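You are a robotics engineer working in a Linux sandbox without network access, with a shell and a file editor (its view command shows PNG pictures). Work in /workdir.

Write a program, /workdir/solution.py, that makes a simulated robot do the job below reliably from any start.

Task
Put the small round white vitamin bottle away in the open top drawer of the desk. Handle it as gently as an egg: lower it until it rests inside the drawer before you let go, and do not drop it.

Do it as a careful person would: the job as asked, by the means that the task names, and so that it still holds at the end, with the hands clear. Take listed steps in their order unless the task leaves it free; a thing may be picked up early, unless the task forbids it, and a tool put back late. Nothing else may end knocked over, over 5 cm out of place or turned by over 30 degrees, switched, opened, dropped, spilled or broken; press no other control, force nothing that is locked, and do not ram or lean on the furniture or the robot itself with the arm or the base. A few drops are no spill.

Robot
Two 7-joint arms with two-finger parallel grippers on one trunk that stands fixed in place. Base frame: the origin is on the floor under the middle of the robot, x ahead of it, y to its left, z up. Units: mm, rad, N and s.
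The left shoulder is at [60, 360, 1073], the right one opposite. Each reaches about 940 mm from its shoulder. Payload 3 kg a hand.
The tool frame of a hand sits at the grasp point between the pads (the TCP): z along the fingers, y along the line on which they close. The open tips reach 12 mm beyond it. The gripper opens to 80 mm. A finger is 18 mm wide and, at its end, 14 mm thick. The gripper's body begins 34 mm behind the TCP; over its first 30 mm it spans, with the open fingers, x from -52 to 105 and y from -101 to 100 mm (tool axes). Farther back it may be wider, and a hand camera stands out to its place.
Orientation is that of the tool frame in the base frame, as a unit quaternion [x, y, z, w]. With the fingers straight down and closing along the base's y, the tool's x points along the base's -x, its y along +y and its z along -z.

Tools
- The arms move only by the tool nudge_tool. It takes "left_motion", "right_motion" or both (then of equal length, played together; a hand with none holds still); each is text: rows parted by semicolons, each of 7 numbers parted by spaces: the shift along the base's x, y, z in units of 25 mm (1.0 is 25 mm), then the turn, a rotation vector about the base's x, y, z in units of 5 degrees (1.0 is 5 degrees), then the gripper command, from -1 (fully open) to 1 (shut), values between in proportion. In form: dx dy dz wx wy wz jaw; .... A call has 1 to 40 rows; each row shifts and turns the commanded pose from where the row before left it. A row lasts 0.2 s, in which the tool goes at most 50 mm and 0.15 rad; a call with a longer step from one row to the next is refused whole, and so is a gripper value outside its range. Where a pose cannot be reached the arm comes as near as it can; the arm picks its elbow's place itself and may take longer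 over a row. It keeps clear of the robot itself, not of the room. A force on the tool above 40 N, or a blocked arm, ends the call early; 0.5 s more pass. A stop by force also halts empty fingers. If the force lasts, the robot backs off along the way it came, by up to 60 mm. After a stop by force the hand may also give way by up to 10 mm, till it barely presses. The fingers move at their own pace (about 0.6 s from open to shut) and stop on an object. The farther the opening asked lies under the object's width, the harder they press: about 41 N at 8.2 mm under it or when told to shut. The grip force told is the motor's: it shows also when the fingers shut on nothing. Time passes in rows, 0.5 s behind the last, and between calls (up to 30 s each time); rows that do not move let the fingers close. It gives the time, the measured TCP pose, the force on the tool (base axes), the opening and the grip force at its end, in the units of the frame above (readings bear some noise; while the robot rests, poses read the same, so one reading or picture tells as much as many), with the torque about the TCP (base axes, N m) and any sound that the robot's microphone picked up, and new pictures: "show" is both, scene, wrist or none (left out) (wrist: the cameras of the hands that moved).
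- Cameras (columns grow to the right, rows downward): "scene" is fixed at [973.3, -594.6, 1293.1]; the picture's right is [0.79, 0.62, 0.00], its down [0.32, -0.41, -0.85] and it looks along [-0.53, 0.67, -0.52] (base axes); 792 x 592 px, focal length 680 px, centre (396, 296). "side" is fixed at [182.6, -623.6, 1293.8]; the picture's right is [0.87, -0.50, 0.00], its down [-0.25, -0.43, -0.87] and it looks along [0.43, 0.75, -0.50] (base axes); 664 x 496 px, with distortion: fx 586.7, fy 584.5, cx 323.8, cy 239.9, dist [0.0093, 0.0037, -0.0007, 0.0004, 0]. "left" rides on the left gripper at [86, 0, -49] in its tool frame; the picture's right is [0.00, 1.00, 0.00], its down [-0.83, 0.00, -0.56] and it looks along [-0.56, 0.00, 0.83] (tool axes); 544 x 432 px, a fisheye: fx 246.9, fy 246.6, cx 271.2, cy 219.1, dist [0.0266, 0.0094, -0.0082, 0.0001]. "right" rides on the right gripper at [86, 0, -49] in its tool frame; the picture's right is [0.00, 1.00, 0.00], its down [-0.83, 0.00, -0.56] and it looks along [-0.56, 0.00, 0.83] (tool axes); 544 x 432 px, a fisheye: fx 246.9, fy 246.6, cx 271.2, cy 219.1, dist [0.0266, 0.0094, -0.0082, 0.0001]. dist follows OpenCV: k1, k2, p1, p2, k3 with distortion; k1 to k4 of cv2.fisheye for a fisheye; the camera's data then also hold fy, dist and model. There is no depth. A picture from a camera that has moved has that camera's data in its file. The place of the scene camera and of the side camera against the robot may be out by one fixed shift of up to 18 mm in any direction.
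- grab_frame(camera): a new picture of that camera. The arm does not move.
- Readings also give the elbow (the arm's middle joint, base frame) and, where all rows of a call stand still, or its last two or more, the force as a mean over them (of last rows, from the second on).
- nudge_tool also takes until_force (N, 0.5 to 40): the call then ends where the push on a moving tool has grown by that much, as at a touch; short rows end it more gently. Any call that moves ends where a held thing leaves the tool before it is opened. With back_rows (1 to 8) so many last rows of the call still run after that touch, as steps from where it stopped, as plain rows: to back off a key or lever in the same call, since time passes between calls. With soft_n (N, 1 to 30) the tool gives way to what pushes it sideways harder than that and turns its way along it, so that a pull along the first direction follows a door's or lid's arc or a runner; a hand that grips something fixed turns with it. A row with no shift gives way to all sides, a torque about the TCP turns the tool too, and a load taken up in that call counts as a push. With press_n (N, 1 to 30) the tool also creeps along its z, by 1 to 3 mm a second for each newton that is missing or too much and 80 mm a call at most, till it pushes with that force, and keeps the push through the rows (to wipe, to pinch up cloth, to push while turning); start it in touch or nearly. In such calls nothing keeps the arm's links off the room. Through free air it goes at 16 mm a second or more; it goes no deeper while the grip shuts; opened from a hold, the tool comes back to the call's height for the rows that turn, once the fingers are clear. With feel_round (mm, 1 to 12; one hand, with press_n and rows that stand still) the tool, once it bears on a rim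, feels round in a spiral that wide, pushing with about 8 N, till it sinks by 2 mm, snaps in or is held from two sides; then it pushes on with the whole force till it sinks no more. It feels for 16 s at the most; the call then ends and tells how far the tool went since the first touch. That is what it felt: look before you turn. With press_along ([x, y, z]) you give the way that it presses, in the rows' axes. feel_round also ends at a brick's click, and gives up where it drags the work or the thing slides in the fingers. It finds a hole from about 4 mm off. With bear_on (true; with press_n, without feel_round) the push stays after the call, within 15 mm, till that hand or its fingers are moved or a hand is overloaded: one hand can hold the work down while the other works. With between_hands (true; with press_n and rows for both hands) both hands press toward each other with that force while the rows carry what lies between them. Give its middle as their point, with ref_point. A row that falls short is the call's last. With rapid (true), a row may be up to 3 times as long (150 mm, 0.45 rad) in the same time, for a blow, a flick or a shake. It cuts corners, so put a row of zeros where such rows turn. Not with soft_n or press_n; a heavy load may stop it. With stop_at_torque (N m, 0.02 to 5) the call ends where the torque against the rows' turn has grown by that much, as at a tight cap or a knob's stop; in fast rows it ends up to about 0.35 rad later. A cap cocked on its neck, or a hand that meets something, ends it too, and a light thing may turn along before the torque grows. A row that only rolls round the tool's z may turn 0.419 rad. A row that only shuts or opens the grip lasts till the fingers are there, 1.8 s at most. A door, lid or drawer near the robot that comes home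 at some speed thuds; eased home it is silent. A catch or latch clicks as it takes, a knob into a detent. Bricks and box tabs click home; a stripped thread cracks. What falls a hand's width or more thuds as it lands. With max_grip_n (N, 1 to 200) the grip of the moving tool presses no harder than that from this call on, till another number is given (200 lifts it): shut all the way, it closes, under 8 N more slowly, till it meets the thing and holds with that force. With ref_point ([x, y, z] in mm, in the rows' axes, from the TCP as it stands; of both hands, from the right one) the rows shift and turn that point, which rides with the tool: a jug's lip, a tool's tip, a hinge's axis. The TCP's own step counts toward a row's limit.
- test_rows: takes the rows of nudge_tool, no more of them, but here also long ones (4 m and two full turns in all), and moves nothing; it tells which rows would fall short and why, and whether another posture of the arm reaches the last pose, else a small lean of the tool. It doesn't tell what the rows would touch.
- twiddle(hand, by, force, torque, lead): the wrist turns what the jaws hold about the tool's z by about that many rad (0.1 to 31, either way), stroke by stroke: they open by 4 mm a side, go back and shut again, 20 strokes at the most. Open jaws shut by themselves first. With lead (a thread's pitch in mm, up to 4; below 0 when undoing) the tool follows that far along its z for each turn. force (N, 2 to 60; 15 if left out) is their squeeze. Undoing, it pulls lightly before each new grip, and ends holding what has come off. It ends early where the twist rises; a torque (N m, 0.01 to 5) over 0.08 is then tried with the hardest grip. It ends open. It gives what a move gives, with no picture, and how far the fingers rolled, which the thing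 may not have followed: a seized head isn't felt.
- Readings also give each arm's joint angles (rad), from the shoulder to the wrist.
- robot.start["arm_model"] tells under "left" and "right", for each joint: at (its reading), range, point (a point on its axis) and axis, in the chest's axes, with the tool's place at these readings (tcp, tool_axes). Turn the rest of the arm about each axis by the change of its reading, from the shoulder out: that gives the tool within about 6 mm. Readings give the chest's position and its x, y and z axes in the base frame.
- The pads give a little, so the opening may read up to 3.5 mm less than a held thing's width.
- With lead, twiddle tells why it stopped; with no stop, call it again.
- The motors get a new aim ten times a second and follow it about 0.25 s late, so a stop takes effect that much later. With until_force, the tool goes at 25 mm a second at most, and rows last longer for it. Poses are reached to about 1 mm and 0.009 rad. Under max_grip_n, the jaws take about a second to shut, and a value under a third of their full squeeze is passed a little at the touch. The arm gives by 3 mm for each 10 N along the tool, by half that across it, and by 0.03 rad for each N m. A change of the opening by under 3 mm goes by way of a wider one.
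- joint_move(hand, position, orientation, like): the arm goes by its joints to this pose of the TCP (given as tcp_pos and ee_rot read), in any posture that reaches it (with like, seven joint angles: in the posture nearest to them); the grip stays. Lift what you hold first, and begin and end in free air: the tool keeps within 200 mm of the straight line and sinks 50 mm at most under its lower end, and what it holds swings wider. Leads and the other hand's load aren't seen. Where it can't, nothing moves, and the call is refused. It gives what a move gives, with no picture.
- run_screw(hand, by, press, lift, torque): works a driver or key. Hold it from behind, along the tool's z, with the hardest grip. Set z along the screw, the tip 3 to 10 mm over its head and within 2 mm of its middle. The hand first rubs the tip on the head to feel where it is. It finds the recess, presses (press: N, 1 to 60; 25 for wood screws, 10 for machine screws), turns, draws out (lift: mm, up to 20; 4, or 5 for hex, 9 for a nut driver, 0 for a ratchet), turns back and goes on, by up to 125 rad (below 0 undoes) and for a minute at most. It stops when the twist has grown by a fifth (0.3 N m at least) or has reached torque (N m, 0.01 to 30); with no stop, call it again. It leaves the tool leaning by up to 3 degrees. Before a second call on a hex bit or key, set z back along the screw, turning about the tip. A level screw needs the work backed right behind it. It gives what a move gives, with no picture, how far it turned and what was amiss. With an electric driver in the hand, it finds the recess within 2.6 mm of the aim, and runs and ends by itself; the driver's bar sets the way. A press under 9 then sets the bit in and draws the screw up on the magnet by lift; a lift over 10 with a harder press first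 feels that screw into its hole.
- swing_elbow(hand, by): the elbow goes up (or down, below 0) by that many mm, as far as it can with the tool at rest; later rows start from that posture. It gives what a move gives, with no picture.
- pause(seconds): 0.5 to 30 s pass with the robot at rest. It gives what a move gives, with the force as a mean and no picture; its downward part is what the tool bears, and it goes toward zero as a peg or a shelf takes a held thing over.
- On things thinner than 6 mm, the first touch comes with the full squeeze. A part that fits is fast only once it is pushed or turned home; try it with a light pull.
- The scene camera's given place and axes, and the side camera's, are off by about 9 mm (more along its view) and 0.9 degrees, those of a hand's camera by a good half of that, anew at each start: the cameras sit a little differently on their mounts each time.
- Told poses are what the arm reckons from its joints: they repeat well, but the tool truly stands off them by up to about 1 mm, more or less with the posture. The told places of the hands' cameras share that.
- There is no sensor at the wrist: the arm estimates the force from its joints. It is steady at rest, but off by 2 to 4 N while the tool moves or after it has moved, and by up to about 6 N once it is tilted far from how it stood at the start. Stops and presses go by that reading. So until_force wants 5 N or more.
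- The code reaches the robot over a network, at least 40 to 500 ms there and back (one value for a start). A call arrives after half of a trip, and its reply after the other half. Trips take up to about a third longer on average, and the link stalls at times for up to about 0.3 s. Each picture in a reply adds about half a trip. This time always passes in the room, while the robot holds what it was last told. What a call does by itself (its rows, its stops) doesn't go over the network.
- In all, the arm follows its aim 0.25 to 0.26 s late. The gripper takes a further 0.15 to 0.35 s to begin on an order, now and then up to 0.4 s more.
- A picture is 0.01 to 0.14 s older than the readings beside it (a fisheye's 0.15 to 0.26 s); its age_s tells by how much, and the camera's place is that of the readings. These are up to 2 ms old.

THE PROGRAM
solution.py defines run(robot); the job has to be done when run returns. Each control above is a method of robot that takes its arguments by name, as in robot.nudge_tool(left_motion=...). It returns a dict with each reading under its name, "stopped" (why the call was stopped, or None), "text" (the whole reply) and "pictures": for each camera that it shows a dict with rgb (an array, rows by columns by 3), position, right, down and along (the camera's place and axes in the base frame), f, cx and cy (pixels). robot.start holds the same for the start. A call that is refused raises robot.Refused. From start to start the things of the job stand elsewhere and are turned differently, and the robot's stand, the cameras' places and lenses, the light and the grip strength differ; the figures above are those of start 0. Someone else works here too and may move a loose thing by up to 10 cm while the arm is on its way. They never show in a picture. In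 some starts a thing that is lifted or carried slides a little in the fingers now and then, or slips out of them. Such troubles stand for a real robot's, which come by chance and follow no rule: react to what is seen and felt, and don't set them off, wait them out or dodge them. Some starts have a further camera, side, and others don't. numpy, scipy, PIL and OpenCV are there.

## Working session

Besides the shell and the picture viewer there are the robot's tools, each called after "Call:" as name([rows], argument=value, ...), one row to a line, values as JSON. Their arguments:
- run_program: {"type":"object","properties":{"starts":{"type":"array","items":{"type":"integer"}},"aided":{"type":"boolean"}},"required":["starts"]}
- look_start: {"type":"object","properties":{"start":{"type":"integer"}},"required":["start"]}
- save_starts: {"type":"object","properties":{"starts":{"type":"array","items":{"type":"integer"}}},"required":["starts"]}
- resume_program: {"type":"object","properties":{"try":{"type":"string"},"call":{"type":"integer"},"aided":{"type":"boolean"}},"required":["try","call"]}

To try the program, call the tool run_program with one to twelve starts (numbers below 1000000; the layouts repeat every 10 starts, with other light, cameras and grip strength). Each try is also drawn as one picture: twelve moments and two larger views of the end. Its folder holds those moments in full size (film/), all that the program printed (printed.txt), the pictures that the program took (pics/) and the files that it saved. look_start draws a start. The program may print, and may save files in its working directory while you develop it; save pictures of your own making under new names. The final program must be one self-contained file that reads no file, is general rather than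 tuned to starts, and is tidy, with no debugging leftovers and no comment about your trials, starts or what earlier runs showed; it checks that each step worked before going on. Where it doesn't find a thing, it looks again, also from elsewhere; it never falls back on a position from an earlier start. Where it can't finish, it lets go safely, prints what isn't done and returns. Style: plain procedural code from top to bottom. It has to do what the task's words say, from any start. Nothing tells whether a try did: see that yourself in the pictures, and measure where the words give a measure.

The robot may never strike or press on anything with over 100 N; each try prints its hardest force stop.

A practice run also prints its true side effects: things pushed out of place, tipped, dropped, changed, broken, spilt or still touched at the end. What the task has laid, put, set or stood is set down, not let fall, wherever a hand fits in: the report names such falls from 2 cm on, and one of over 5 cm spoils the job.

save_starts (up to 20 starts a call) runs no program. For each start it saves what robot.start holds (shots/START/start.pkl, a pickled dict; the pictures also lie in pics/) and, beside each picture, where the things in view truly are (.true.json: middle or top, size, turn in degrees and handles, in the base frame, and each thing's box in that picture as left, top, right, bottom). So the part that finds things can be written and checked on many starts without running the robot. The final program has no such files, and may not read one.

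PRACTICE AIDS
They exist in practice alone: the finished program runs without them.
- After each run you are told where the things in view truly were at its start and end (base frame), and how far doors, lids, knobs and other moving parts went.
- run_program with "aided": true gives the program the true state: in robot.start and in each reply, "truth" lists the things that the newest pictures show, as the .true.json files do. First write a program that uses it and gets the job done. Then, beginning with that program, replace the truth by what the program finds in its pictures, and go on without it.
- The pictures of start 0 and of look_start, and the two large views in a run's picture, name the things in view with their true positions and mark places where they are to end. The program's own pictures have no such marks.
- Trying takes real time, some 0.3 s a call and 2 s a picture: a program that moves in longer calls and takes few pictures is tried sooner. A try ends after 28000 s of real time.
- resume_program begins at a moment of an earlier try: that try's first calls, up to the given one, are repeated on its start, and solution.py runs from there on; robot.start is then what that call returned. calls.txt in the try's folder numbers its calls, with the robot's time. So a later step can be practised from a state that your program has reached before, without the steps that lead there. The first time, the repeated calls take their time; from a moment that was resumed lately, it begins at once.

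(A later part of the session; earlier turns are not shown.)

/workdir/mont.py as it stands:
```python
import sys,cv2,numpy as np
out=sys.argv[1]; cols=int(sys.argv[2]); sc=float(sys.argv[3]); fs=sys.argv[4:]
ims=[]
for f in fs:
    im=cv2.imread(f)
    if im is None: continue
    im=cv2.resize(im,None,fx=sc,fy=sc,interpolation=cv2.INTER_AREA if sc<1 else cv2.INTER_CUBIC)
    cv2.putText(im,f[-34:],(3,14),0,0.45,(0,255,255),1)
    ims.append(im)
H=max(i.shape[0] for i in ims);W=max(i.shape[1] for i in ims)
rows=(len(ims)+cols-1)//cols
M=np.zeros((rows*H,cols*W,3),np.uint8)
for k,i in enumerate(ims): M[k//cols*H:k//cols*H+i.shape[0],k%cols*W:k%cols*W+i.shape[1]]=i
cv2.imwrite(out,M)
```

View /workdir/v/scene.png

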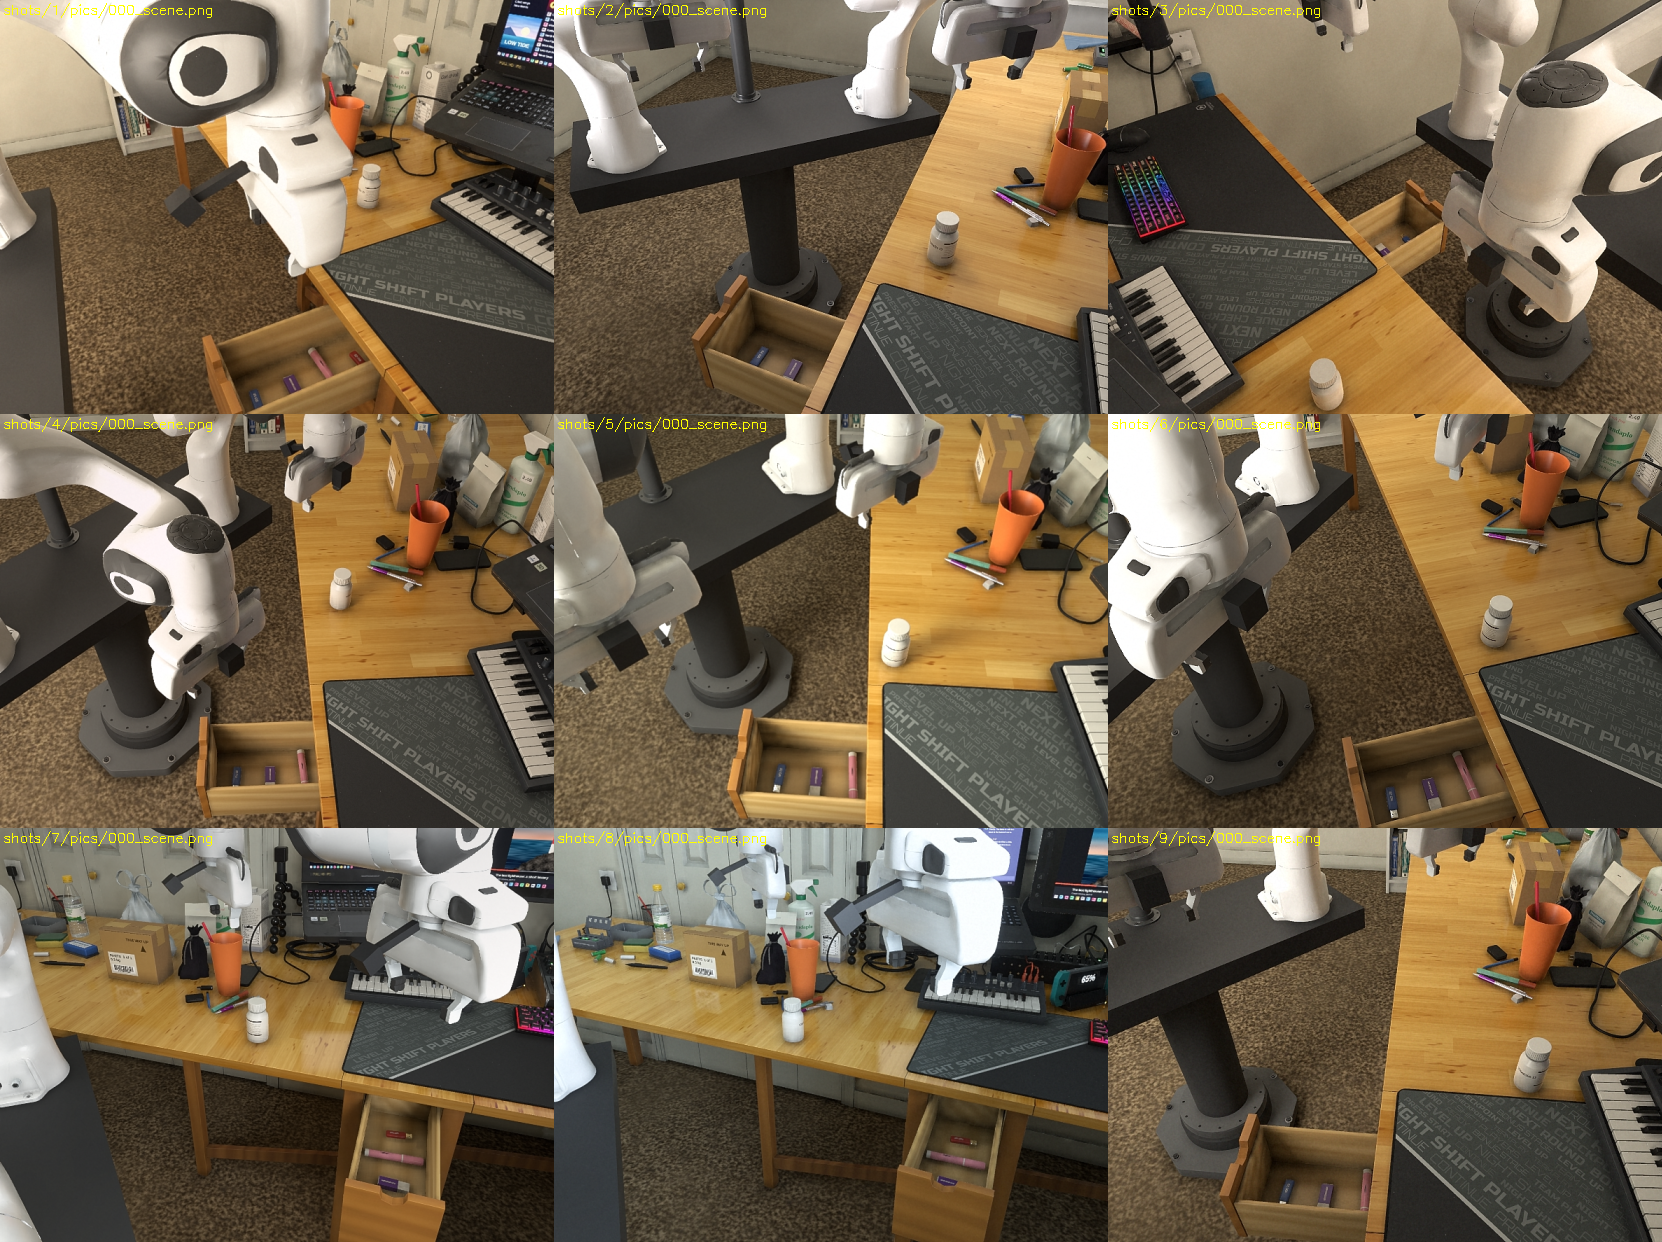

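View /workdir/v/right.png

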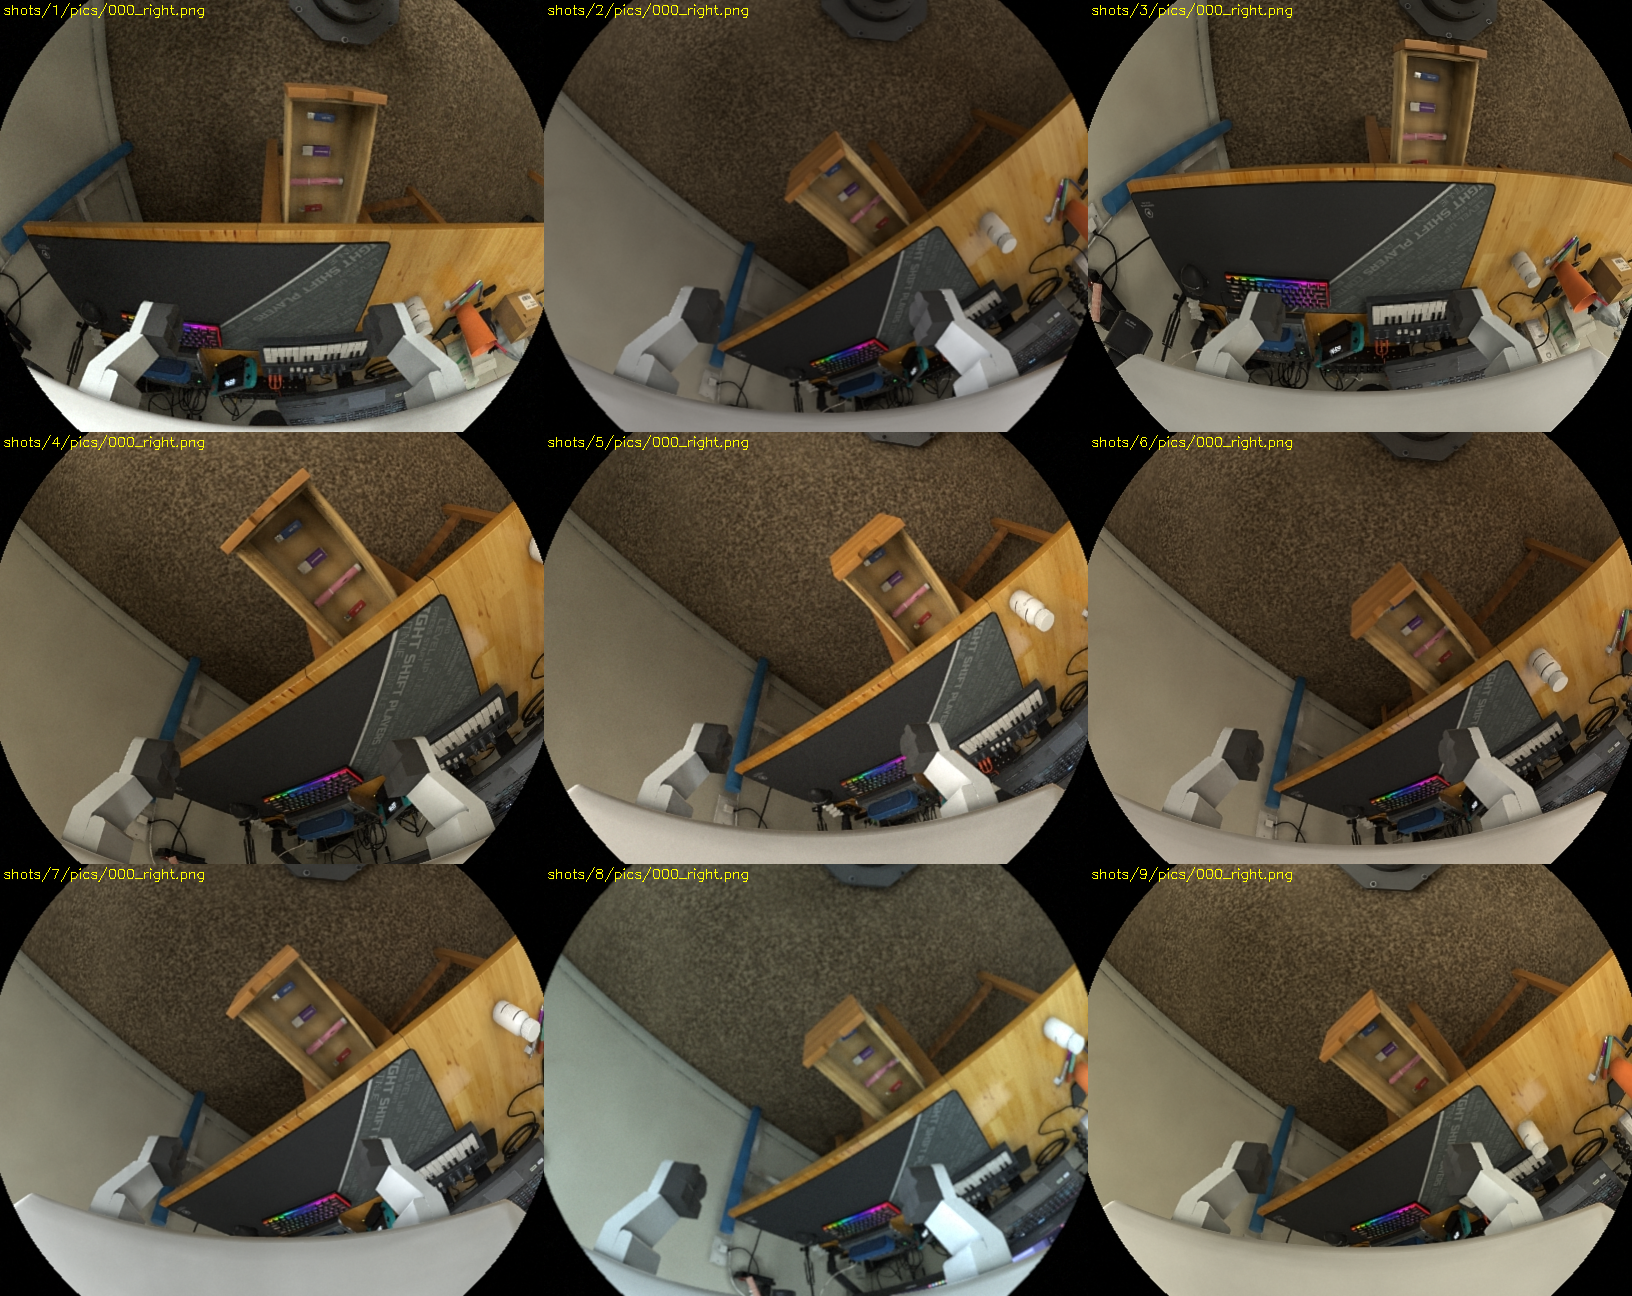

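```bash
cd /workdir; python3 mont.py v/side.png 3 0.8 shots/{1,2,3,4,5,6,7,8,9}/pics/000_side.png; python3 - <<'E'
import pickle,numpy as np
from scipy.spatial.transform import Rotation as R
np.set_printoptions(precision=2,suppress=True,linewidth=200)
for s in range(20):
    d=pickle.load(open(f'shots/{s}/start.pkl','rb'))
    o=[]
    for h in ['left','right']:
        p=d['pictures'][h]; Rm=R.from_quat(d[h+'_ee_rot']).as_matrix()
        print(s,h,Rm.T@(p['position']-d[h+'_tcp_pos']),Rm.T@p['along'],Rm.T@p['right'],p['f'],p['rgb'].shape,p.get('model'),d[h+'_ee_rot'], d['pictures']['scene']['f'],d['pictures']['scene']['rgb'].shape,d['pictures']['scene'].get('model'))
E
```

```text
0 left [ 85.2    0.2  -50.63] [-0.56  0.    0.83] [ 0.  1. -0.] 246.9 (432, 544, 3) fisheye [0.0, 1.0, 0.0, -0.001] 680.4 (592, 792, 3) None
0 right [ 85.5    0.1  -48.17] [-0.56  0.    0.83] [ 0.  1. -0.] 246.9 (432, 544, 3) fisheye [0.0, 1.0, 0.0, 0.001] 680.4 (592, 792, 3) None
1 left [ 85.6   0.4 -49.9] [-0.56 -0.    0.83] [-0.  1.  0.] 246.9 (432, 544, 3) fisheye [0.0, 1.0, 0.0, 0.0] 630.4 (592, 792, 3) None
1 right [ 86.    0.2 -48.4] [-0.56  0.    0.83] [-0.  1. -0.] 246.9 (432, 544, 3) fisheye [0.0, 1.0, -0.001, 0.0] 630.4 (592, 792, 3) None
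2 left [ 85.5  -0.2 -50.1] [-0.56  0.    0.83] [ 0.  1. -0.] 246.9 (432, 544, 3) fisheye [0.0, 1.0, 0.0, 0.0] 661.6 (592, 792, 3) None
2 right [ 85.4   -0.53 -48.3 ] [-0.56  0.    0.83] [ 0.  1. -0.] 246.9 (432, 544, 3) fisheye [-0.001, 1.0, -0.001, 0.0] 661.6 (592, 792, 3) None
3 left [ 85.6   0.4 -49.9] [-0.56 -0.    0.83] [0. 1. 0.] 246.9 (432, 544, 3) fisheye [0.0, 1.0, 0.0, 0.0] 611.2 (592, 792, 3) None
3 right [ 83.2   0.1 -44.5] [-0.56 -0.    0.83] [0. 1. 0.] 246.9 (432, 544, 3) fisheye [0.0, 1.0, 0.0, 0.0] 611.2 (592, 792, 3) None
4 left [ 85.9  -0.7 -50.2] [-0.56 -0.    0.83] [0. 1. 0.] 246.9 (432, 544, 3) fisheye [0.0, 1.0, 0.0, 0.0] 813.3 (592, 792, 3) None
4 right [ 85.8   -0.57 -48.5 ] [-0.56 -0.    0.83] [0. 1. 0.] 246.9 (432, 544, 3) fisheye [0.001, 1.0, 0.0, 0.0] 813.3 (592, 792, 3) None
5 left [ 85.    -0.63 -50.1 ] [-0.56 -0.    0.83] [-0.  1.  0.] 246.9 (432, 544, 3) fisheye [-0.001, 1.0, 0.0, 0.0] 680.8 (592, 792, 3) None
5 right [ 85.3   -0.17 -48.5 ] [-0.56 -0.    0.83] [0. 1. 0.] 246.9 (432, 544, 3) fisheye [0.001, 1.0, 0.001, 0.0] 680.8 (592, 792, 3) None
6 left [ 86.5    0.35 -49.63] [-0.56 -0.    0.83] [-0.  1.  0.] 246.9 (432, 544, 3) fisheye [-0.002, 1.0, 0.0, -0.001] 712.1 (592, 792, 3) None
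6 right [ 86.1   -0.03 -48.8 ] [-0.56 -0.    0.83] [-0.  1.  0.] 246.9 (432, 544, 3) fisheye [-0.001, 1.0, 0.0, 0.0] 712.1 (592, 792, 3) None
7 left [ 85.1   -0.43 -50.8 ] [-0.56  0.    0.83] [0. 1. 0.] 246.9 (432, 544, 3) fisheye [-0.001, 1.0, 0.0, 0.0] 641.2 (592, 792, 3) None
7 right [ 85.5   -0.03 -48.  ] [-0.56  0.    0.83] [0. 1. 0.] 246.9 (432, 544, 3) fisheye [-0.001, 1.0, 0.0, 0.0] 641.2 (592, 792, 3) None
8 left [ 86.    -0.83 -50.4 ] [-0.56 -0.    0.83] [-0.  1. -0.] 246.9 (432, 544, 3) fisheye [-0.001, 1.0, 0.0, 0.0] 693.0 (592, 792, 3) None
8 right [ 85.9  -0.5 -48.1] [-0.56 -0.    0.83] [-0.  1. -0.] 246.9 (432, 544, 3) fisheye [0.0, 1.0, 0.0, 0.0] 693.0 (592, 792, 3) None
9 left [ 85.7    0.87 -50.5 ] [-0.56  0.    0.83] [0. 1. 0.] 246.9 (432, 544, 3) fisheye [-0.001, 1.0, 0.0, 0.0] 679.6 (592, 792, 3) None
9 right [ 87.5    0.77 -47.  ] [-0.56 -0.    0.83] [0. 1. 0.] 246.9 (432, 544, 3) fisheye [-0.001, 1.0, 0.0, 0.0] 679.6 (592, 792, 3) None
10 left [ 85.3   0.2 -49.7] [-0.56 -0.    0.83] [-0.  1.  0.] 246.9 (432, 544, 3) fisheye [0.0, 1.0, 0.0, 0.0] 652.1 (592, 792, 3) None
10 right [ 85.6  -0.2 -48.4] [-0.56 -0.    0.83] [-0.  1. -0.] 246.9 (432, 544, 3) fisheye [0.0, 1.0, 0.0, 0.0] 652.1 (592, 792, 3) None
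11 left [ 86.    1.  -50.1] [-0.56  0.    0.83] [-0.  1. -0.] 246.9 (432, 544, 3) fisheye [0.0, 1.0, 0.0, 0.0] 774.4 (592, 792, 3) None
11 right [ 86.2   0.4 -48.5] [-0.56  0.    0.83] [0. 1. 0.] 246.9 (432, 544, 3) fisheye [0.0, 1.0, 0.0, 0.0] 774.4 (592, 792, 3) None
12 left [ 86.2   0.9 -50.2] [-0.56 -0.    0.83] [0. 1. 0.] 246.9 (432, 544, 3) fisheye [0.0, 1.0, 0.0, 0.0] 649.5 (592, 792, 3) None
12 right [ 86.4    0.7  -48.17] [-0.56  0.    0.83] [-0.  1. -0.] 246.9 (432, 544, 3) fisheye [0.0, 1.0, 0.0, 0.001] 649.5 (592, 792, 3) None
13 left [ 85.1   0.4 -49.9] [-0.56 -0.    0.83] [-0.  1.  0.] 246.9 (432, 544, 3) fisheye [0.0, 1.0, 0.0, 0.0] 604.5 (592, 792, 3) None
13 right [ 85.8   0.6 -48.4] [-0.56 -0.    0.83] [0. 1. 0.] 246.9 (432, 544, 3) fisheye [0.0, 1.0, 0.0, 0.0] 604.5 (592, 792, 3) None
14 left [ 85.2   -0.37 -50.37] [-0.56  0.    0.83] [0. 1. 0.] 246.9 (432, 544, 3) fisheye [0.001, 1.0, 0.0, 0.001] 625.9 (592, 792, 3) None
14 right [ 85.3   -0.15 -48.33] [-0.56  0.    0.83] [ 0.  1. -0.] 246.9 (432, 544, 3) fisheye [-0.002, 1.0, -0.002, -0.001] 625.9 (592, 792, 3) None
15 left [ 86.9    0.47 -50.03] [-0.56  0.    0.83] [ 0.  1. -0.] 246.9 (432, 544, 3) fisheye [-0.001, 1.0, 0.0, -0.001] 656.7 (592, 792, 3) None
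15 right [ 86.8   0.  -48.2] [-0.56  0.    0.83] [ 0.  1. -0.] 246.9 (432, 544, 3) fisheye [0.0, 1.0, 0.0, 0.0] 656.7 (592, 792, 3) None
16 left [ 86.5  -0.7 -50.7] [-0.56  0.    0.83] [-0.  1. -0.] 246.9 (432, 544, 3) fisheye [0.0, 1.0, 0.0, 0.0] 712.7 (592, 792, 3) None
16 right [ 85.4   -0.33 -46.8 ] [-0.56 -0.    0.83] [-0.  1. -0.] 246.9 (432, 544, 3) fisheye [-0.001, 1.0, 0.0, 0.0] 712.7 (592, 792, 3) None
17 left [ 85.3   -0.78 -50.44] [-0.56 -0.    0.83] [0. 1. 0.] 246.9 (432, 544, 3) fisheye [0.004, 1.0, -0.003, 0.002] 813.3 (592, 792, 3) None
17 right [ 85.2  -0.8 -48.3] [-0.56 -0.    0.83] [-0.  1.  0.] 246.9 (432, 544, 3) fisheye [0.0, 1.0, 0.0, 0.0] 813.3 (592, 792, 3) None
18 left [ 85.3  -0.6 -49.9] [-0.56 -0.    0.83] [-0.  1.  0.] 246.9 (432, 544, 3) fisheye [0.0, 1.0, 0.0, 0.0] 585.9 (592, 792, 3) None
18 right [ 85.3   -0.44 -48.2 ] [-0.56 -0.    0.83] [-0.  1.  0.] 246.9 (432, 544, 3) fisheye [-0.001, 1.0, 0.002, 0.0] 585.9 (592, 792, 3) None
19 left [ 85.3   0.4 -50.3] [-0.56 -0.    0.83] [-0.  1.  0.] 246.9 (432, 544, 3) fisheye [0.0, 1.0, 0.0, 0.0] 725.0 (592, 792, 3) None
19 right [ 85.3  -0.1 -48.1] [-0.56 -0.    0.83] [-0.  1.  0.] 246.9 (432, 544, 3) fisheye [0.0, 1.0, 0.0, 0.0] 725.0 (592, 792, 3) None
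```

View /workdir/v/left.png

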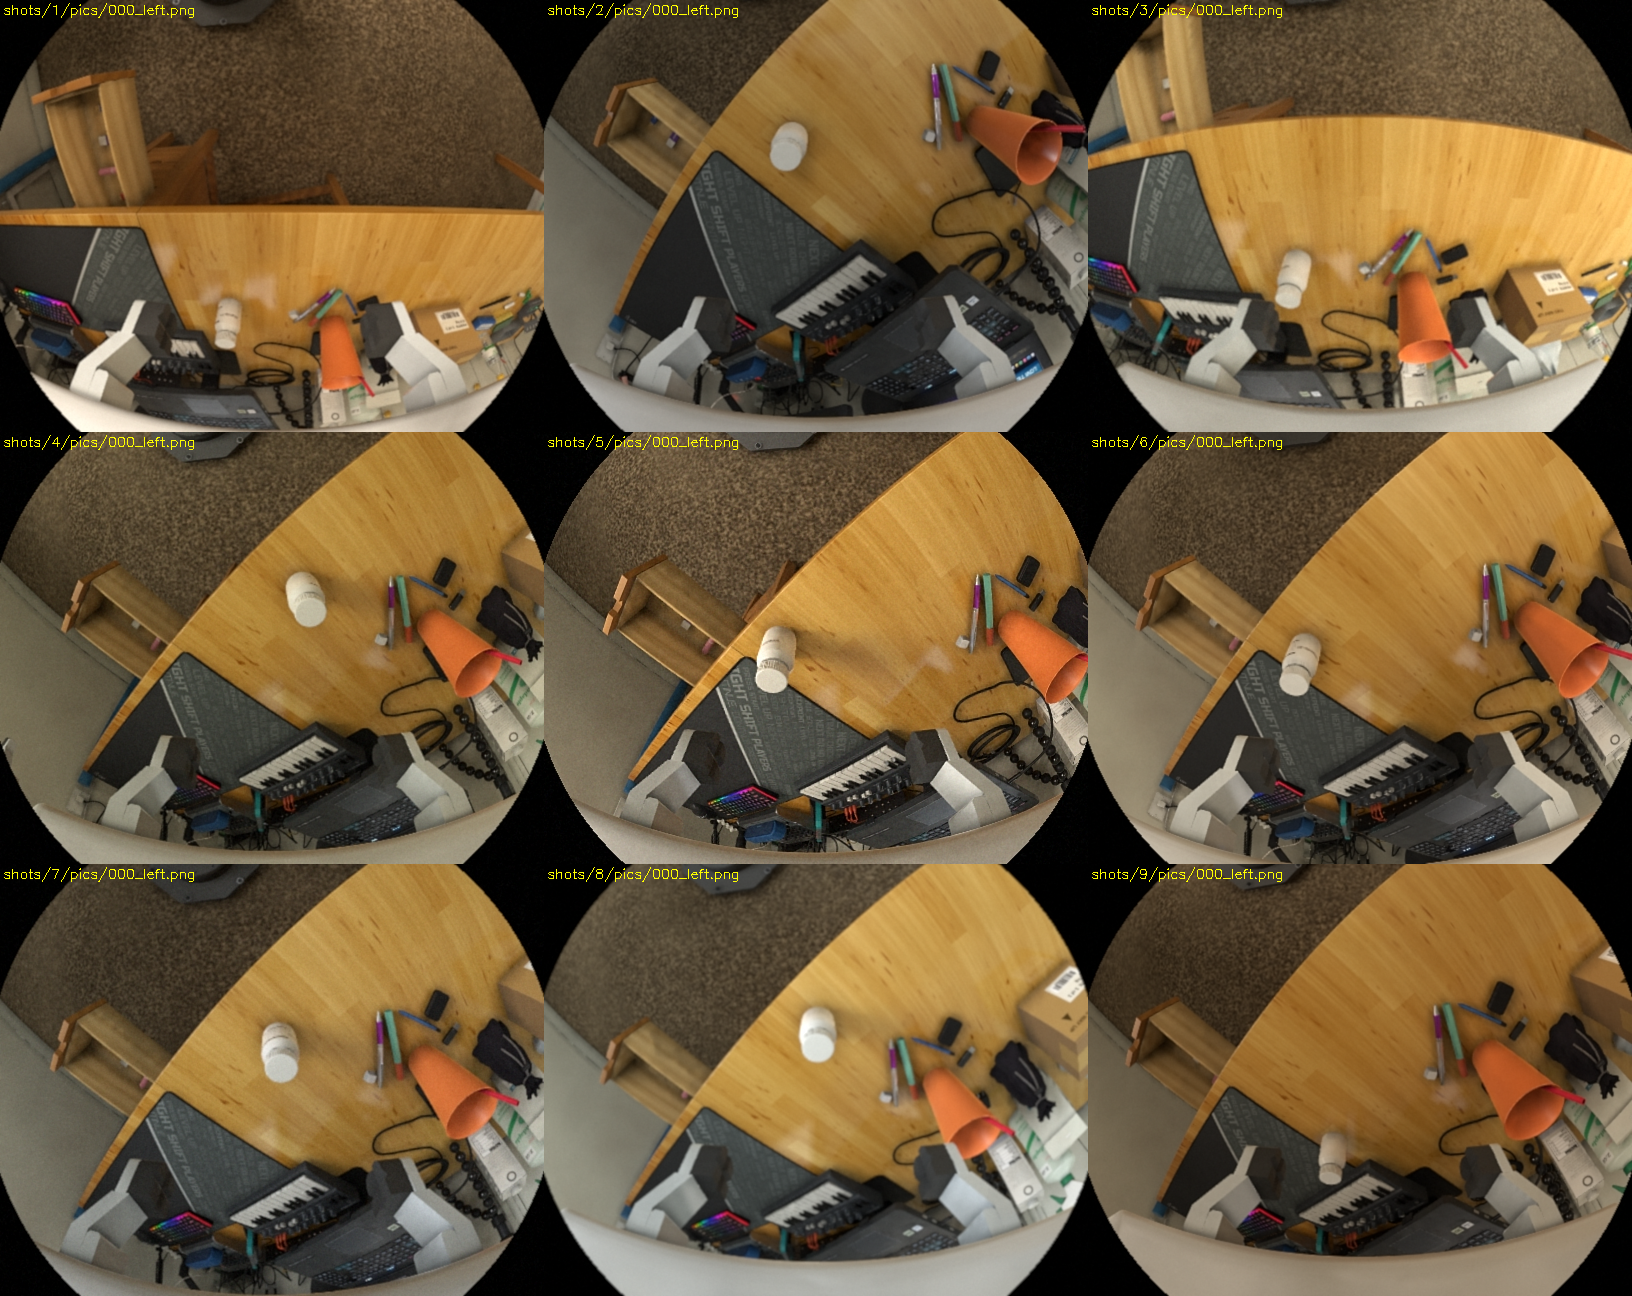

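View /workdir/v/side.png

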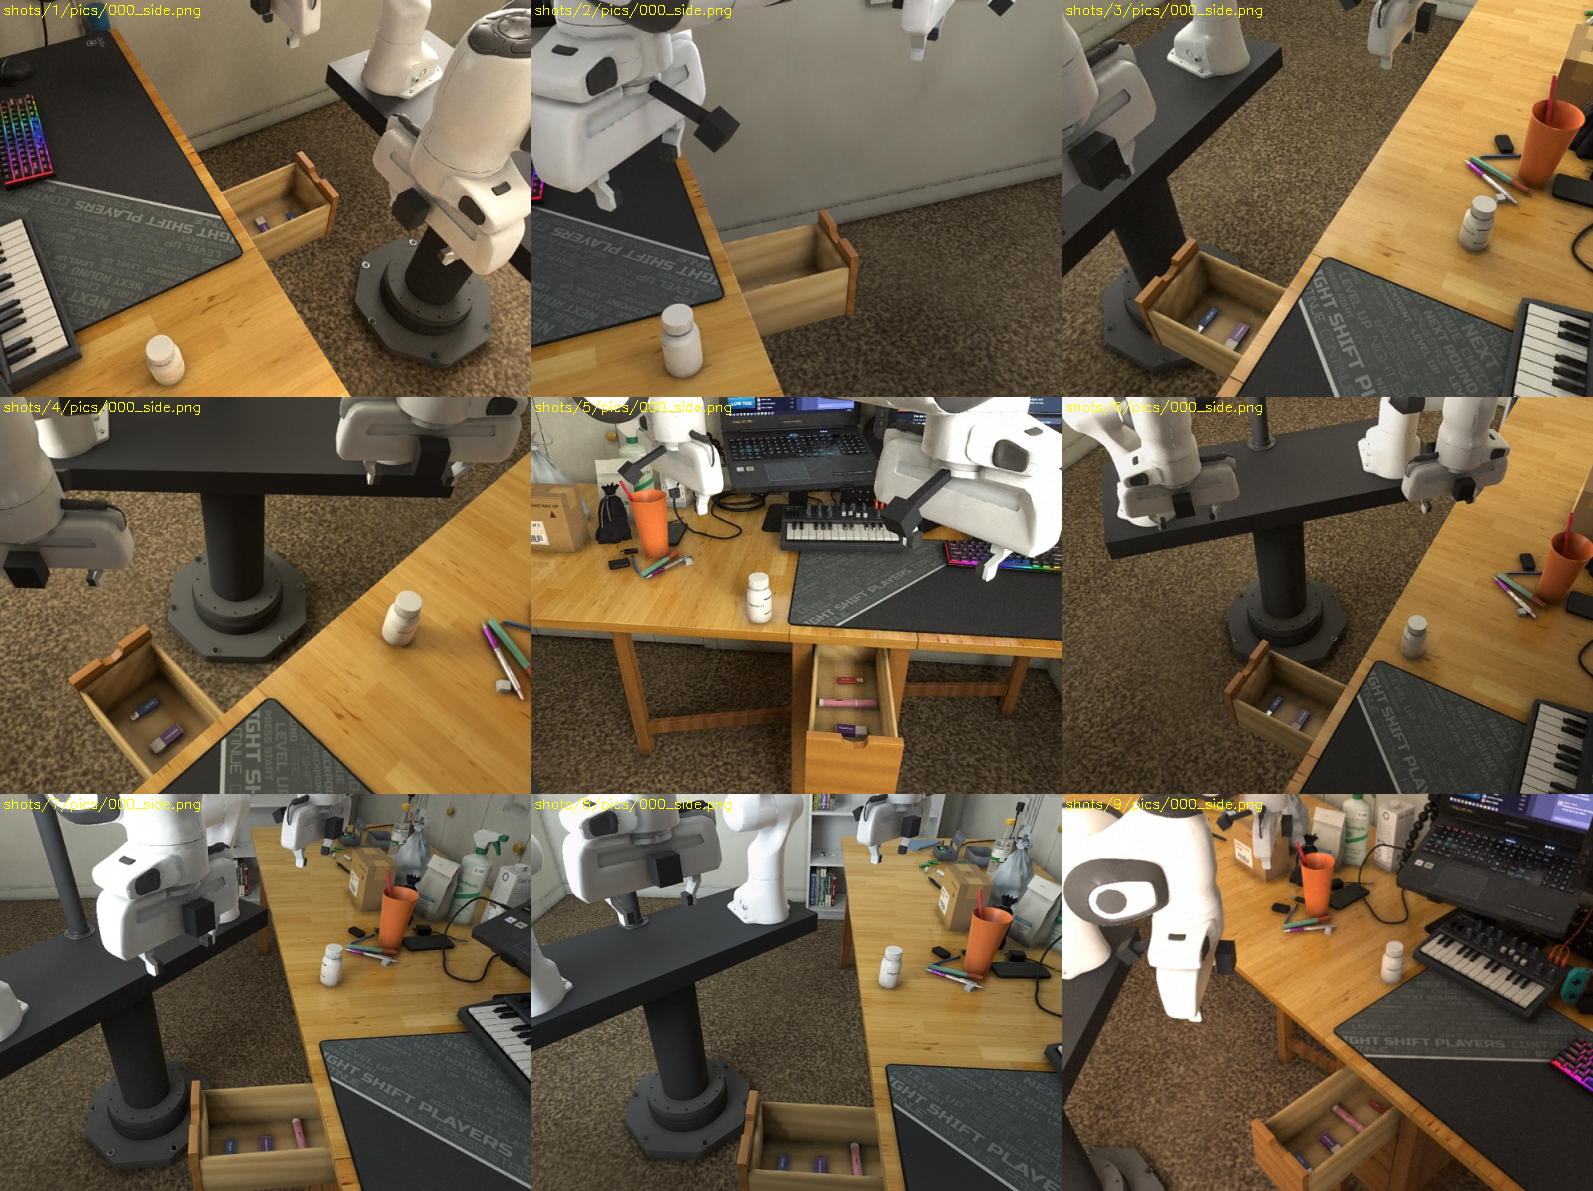

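```bash
cd /workdir; cat > solution.py <<'E'
import numpy as np, pickle, json
from scipy.spatial.transform import Rotation as Rot

def down(yaw):
    return Rot.from_euler('z', yaw, degrees=True) * Rot.from_quat([0, 1, 0, 0])

def run(robot):
    st = robot.start
    log = []
    def go(hand, p, R, jaw=-1, **kw):
        nonlocal st
        p0 = np.array(st[hand + '_tcp_pos']); R0 = Rot.from_quat(st[hand + '_ee_rot'])
        d = np.array(p) - p0; w = (R * R0.inv()).as_rotvec()
        n = int(max(1, np.ceil(np.linalg.norm(d) / 35), np.ceil(np.linalg.norm(w) / 0.12)))
        row = ' '.join('%.4f' % v for v in [*(d / n / 25), *(np.degrees(w) / n / 5), jaw])
        z = '0 0 0 0 0 0 %g' % jaw
        st = robot.nudge_tool(**{hand + '_motion': ';'.join([row] * n + [z, z])}, **kw)
        print(st['text'][:1500])
        log.append(st)
    T = {t['name']: t for t in st['truth']} if isinstance(st['truth'], list) else st['truth']
    print(T)
    D = np.array([711, -117, 567.])
    u = np.array([1, 1, 0]) / 2 ** .5; v = np.array([-1, 1, 0]) / 2 ** .5
    for a, b, z, yaw in [(-100, 0, 900, 45), (-60, 0, 820, 45), (-130, 60, 820, 45), (-130, -60, 820, 45), (-200, 0, 780, 45), (-60, 0, 820, -45), (-60, -80, 800, -45)]:
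        go('right', D + a * u + b * v + [0, 0, z - 567], down(yaw), show='both')
    print(robot.test_rows(left_motion='10 -20 -10 0 0 0 -1')['text'])
    pickle.dump(log, open('log.pkl', 'wb'))
E
```

```text
(no output)
```

Call:
run_program(starts=[0], aided=true)

```text
start 0: the program ran to its end; ended at 17 s after 8 calls; force stops 0; side effects: none; picture: runs/002_start0/film.png
truly, at the start (base frame, mm): vitamin bottle middle [620.0, 141.0, 788.0], turned -164.0 degrees; top desk drawer top [711.0, -117.0, 567.0], turned -45.0 degrees; lid middle [620.0, 141.0, 830.0], turned -164.0 degrees; drinking straw middle [594.0, 508.0, 844.0], turned -47.0 degrees; ballpoint pen middle [600.0, 410.0, 746.0], turned 14.0 degrees; plastic cup middle [612.0, 503.0, 820.0], turned -45.0 degrees; felt marker middle [584.0, 434.0, 746.0], turned -66.0 degrees; spare keycap middle [649.0, 403.0, 745.0], turned -10.0 degrees; marker cap middle [633.0, 456.0, 747.0], turned -66.0 degrees; short pen middle [540.0, 476.0, 743.0], turned 73.0 degrees; earbud case lid middle [508.0, 499.0, 751.0], turned to -0.0 degrees (shut 0.0, open 105.0); empty earbud case middle [508.0, 499.0, 744.0], turned -15.0 degrees
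truly, at the end (base frame, mm): vitamin bottle middle [620.0, 141.0, 788.0], turned -164.0 degrees; top desk drawer top [711.0, -117.0, 567.0], turned -45.0 degrees; top desk drawer middle [691.0, -138.0, 609.0], slid to 280.0 (shut 0.0, open 290.0); eraser middle [687.0, -150.0, 573.0], turned -46.0 degrees; usb stick middle [630.0, -199.0, 571.0], turned -50.0 degrees; highlighter middle [736.0, -93.0, 576.0], turned -42.0 degrees; lid middle [620.0, 141.0, 830.0], turned -164.0 degrees; usb stick middle [793.0, -44.0, 571.0], turned -38.0 degrees; drinking straw middle [594.0, 508.0, 844.0], turned -47.0 degrees; ballpoint pen middle [600.0, 410.0, 746.0], turned 14.0 degrees; plastic cup middle [612.0, 503.0, 820.0], turned -45.0 degrees; felt marker middle [584.0, 434.0, 746.0], turned -66.0 degrees; spare keycap middle [649.0, 403.0, 745.0], turned -10.0 degrees; marker cap middle [633.0, 456.0, 747.0], turned -66.0 degrees; short pen middle [540.0, 476.0, 743.0], turned 73.0 degrees; desk mat middle [1146.0, -127.0, 741.0], turned -45.0 degrees
truly, parts that move: earbud case lid turns from 0 (shut) to 105 (open) degrees: -0 at the start, -0 to -0 on the way, -0 at the end; top desk drawer slides from 0 (shut) to 290 (open) mm: 280 at the start, 280 to 280 on the way, 280 at the end
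.9
left_finger_force: 0.0
left_joint angles: [0.188, -0.209, 0.117, 2.279, 0.028, 1.072, 0.29]
left_elbow: [72.8, 348.0, 1399.0]
right_tcp_pos: [569.4, -258.5, 780.4]
right_ee_rot: [-0.383, 0.924, 0.0, 0.001]
right_force: [-0.6, -2.3, 0.9]
right_mean force: [-0.94, -2.32, 0.63]
right_wrist_torque: [0.22, -0.02, -0.05]
right_grip_width: 79.9
right_finger_force: 0.0
right_joint angles: [0.061, 0.476, 0.117, 2.302, -0.147, 0.367, -0.483]
right_elbow: [277.0, -336.9, 1315.8]
right joints allow a turn about the tool's z of: [3.316, -3.84]
chest position: [-0.0, -0.3, 1073.1]
chest axes: [[1.0, 0.0, 0.0], [0.0, 1.0, 0.0], [0.0, 0.0, 1.0]]
time_s: 14.2
left_tcp_pos: [516.8, 213.1, 1080.0]
left_ee_rot: [0.0, 1.0, 0.0, -0.001]
left_force: [0.7, 0.2, 0.3]
left_mean force: [0.19, 0.01, 0.52]
left_wrist_torque: [-0.14, 0.02, -0.14]
left_grip_width: 79.9
left_finger_force: 0.1
left_joint angles: [0.188, -0.209, 0.117, 2.279, 0.028, 1.072, 0.29]
left_elbow: [72.8, 348.0, 1399.0]
right_tcp_pos: [668.9, -158.9, 819.2]
right_ee_rot: [0.382, 0.924, 0.0, -0.003]
right_force: [1.1, -0.9, 0.4]
right_mean force: [1.29, -0.95, 0.26]
right_wrist_torque: [0.03, 0.16, 0.01]
right_grip_width: 79.9
right_finger_force: 0.1
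right_joint angles: [0.476, 0.641, -0.166, 1.847, 0.164, 0.672, 0.997]
right_elbow: [292.0, -255.9, 1278.0]
right joints allow a turn about the tool's z of: [1.571, -5.236]
chest position: [-0.0, -0.3, 1073.1]
chest axes: [[1.0, 0.0, 0.0], [0.0, 1.0, 0.0], [0.0, 0.0, 1.0]]
time_s: 16.1
left_tcp_pos: [516.9, 212.9, 1080.0]
left_ee_rot: [0.0, 1.0, 0.0, -0.001]
left_force: [0.8, -0.2, 1.0]
left_mean force: [0.58, -0.67, 0.85]
left_wrist_torque: [-0.01, 0.07, -0.11]
left_grip_width: 79.9
left_finger_force: 0.1
left_joint angles: [0.188, -0.208, 0.117, 2.278, 0.028, 1.072, 0.29]
left_elbow: [72.8, 348.0, 1399.0]
right_tcp_pos: [725.1, -216.4, 800.4]
right_ee_rot: [0.385, 0.923, 0.001, 0.002]
right_force: [-1.0, -1.9, -1.1]
right_mean force: [-0.51, -2.18, -0.97]
right_wrist_torque: [0.13, -0.08, -0.08]
right_grip_width: 79.9
right_finger_force: 0.0
right_joint angles: [0.361, 0.775, -0.168, 1.662, 0.18, 0.717, 0.895]
right_elbow: [326.1, -274.0, 1242.0]
right joints allow a turn about the tool's z of: [1.571, -5.061]
chest position: [-0.0, -0.3, 1073.1]
chest axes: [[1.0, 0.0, 0.0], [0.0, 1.0, 0.0], [0.0, 0.0, 1.0]]
left hand would fall short: row 1 (row 1: the arm would meet the other arm; short by 359.0 mm and 0.0 rad; no clear posture reaches the last pose from here)
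```

```bash
cd /workdir; ls runs/002_start0 runs/002_start0/pics; head -c 3500 runs/002_start0/printed.txt; cat runs/002_start0/calls.txt | cut -c1-200; python3 mont.py v/a.png 3 1 runs/002_start0/pics/*right.png
```

```text
runs/002_start0:
calls.txt
film
film.png
log.pkl
pics
printed.txt
solution.py

runs/002_start0/pics:
000_left.json
000_left.png
000_right.json
000_right.png
000_scene.json
000_scene.png
000_side.json
000_side.png
001_right.json
001_right.png
001_scene.json
001_scene.png
002_right.json
002_right.png
002_scene.json
002_scene.png
003_right.json
003_right.png
003_scene.json
003_scene.png
004_right.json
004_right.png
004_scene.json
004_scene.png
005_right.json
005_right.png
005_scene.json
005_scene.png
006_right.json
006_right.png
006_scene.json
006_scene.png
007_right.json
007_right.png
007_scene.json
007_scene.png
{'vitamin bottle': {'name': 'vitamin bottle', 'centre': [620.0, 141.0, 788.0], 'size': [50.0, 50.0, 96.0], 'yaw': -164.0, 'tilt': 0, 'foot_top_z': [740.0, 836.0]}, 'top desk drawer': {'name': 'top desk drawer', 'top': [711.0, -117.0, 567.0], 'size': [132.0, 300.0], 'yaw': -45.0}, 'lid': {'name': 'lid', 'centre': [620.0, 141.0, 830.0], 'size': [40.0, 40.0, 18.0], 'yaw': -164.0, 'tilt': 0, 'foot_top_z': [821.0, 839.0]}, 'drinking straw': {'name': 'drinking straw', 'centre': [594.0, 508.0, 844.0], 'size': [8.0, 8.0, 215.0], 'yaw': -47.0, 'tilt': 21, 'foot_top_z': [742.0, 947.0]}, 'ballpoint pen': {'name': 'ballpoint pen', 'centre': [600.0, 410.0, 746.0], 'size': [148.0, 11.0, 13.0], 'yaw': 14.0, 'tilt': 9, 'foot_top_z': [739.0, 754.0]}, 'plastic cup': {'name': 'plastic cup', 'centre': [612.0, 503.0, 820.0], 'size': [93.0, 91.0, 159.0], 'yaw': -45.0, 'tilt': 0, 'foot_top_z': [740.0, 899.0]}, 'felt marker': {'name': 'felt marker', 'centre': [584.0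, 434.0, 746.0], 'size': [11.0, 13.0, 126.0], 'yaw': -66.0, 'tilt': 90, 'foot_top_z': [737.0, 755.0]}, 'spare keycap': {'name': 'spare keycap', 'centre': [649.0, 403.0, 745.0], 'size': [21.0, 21.0, 11.0], 'yaw': -10.0, 'tilt': 0, 'foot_top_z': [740.0, 751.0]}, 'marker cap': {'name': 'marker cap', 'centre': [633.0, 456.0, 747.0], 'size': [13.0, 13.0, 38.0], 'yaw': -66.0, 'tilt': 90, 'foot_top_z': [738.0, 756.0]}, 'short pen': {'name': 'short pen', 'centre': [540.0, 476.0, 743.0], 'size': [98.0, 8.0, 7.0], 'yaw': 73.0, 'tilt': 0, 'foot_top_z': [740.0, 747.0]}, 'earbud case lid': {'name': 'earbud case lid', 'centre': [508.0, 499.0, 751.0], 'handles': [[505.0, 485.0, 751.0]], 'moves': 'turns', 'axis': [-0.97, 0.26, 0.0], 'pivot': [512.0, 513.0, 749.0], 'now': -0.0, 'shut_open': [0.0, 105.0]}, 'empty earbud case': {'name': 'empty earbud case', 'centre': [508.0, 499.0, 744.0], 'size': [50.0, 30.0, 9.0], 'yaw': -15.0, 'tilt': 0, 'foot_top_z': [740.0, 749.0]}}
time_s: 2.4
left_tcp_pos: [516.9, 213.2, 1080.0]
left_ee_rot: [0.0, 1.0, 0.0, -0.001]
left_force: [1.0, 0.1, 0.2]
left_mean force: [0.83, 0.19, 0.45]
left_wrist_torque: [-0.1, 0.16, -0.11]
left_grip_width: 79.9
left_finger_force: 0.0
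left_joint angles: [0.188, -0.209, 0.117, 2.279, 0.028, 1.072, 0.29]
left_elbow: [72.8, 348.0, 1399.0]
right_tcp_pos: [640.1, -187.5, 900.1]
right_ee_rot: [-0.384, 0.924, -0.001, 0.0]
right_force: [-0.9, -1.2, 0.0]
right_mean force: [-0.49, -0.94, -0.19]
right_wrist_torque: [0.12, -0.1, -0.02]
right_grip_width: 79.9
right_finger_force: 0.1
right_joint angles: [0.134, 0.394, 0.161, 2.007, -0.094, 0.745, -0.435]
right_elbow: [252.8, -319.8, 1333.0]
right joints allow a turn about the tool's z of: [3.142, -3.665]
chest position: [0.1, -0.3, 1073.1]
chest axes: [[1.0, 0.0, 0.0], [0.0, 1.0, 0.0], [0.0, 0.0, 1.0]]
time_s: 4.3
left_tcp_pos: [516.9, 213.2, 1080.0]
left_ee_rot: [0.0, 1.0, 0.0, -0.001]
left_force: [0.4, -0.6, 0.8]
left_mean force: [0.33, -0.51, 0.78]
left_wrist_torque: [0.06, -0.01, -0.11]
left_grip_width: 79.9
left_finger_force: 0.0
left_joint angles: [0.188, -0.209, 0.117, 2.279, 0.028, 1.072, 0.29]
left_elbow: [72.8, 348.0, 1399.0]
right_tcp_pos: [668.1, -159.5, 820.3]
right_ee_rot: [-0.383, 0.924, 0.0, 0.0]
right_force: [-1.3, -1.8, -0.3]
right_mean force: [-0.92, -1.79, -0.6]
right_wrist_torque: [0.24, -0.15, 0.13]
right_grip_width: 79.9
right_finger_force: 0.1
right_joint angles: [0.183, 0.632, 0.141, 1.855, -0.134, 0.663, -0.382]
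right_elbow: [306.0, -302.0, 1280.1]
right joints allow a turn about the tool's1 2.4 s nudge_tool
2 4.3 s nudge_tool
3 6.2 s nudge_tool
4 8.2 s nudge_tool
5 10.1 s nudge_tool
6 14.2 s nudge_tool
7 16.1 s nudge_tool
8 16.4 s test_rows
```

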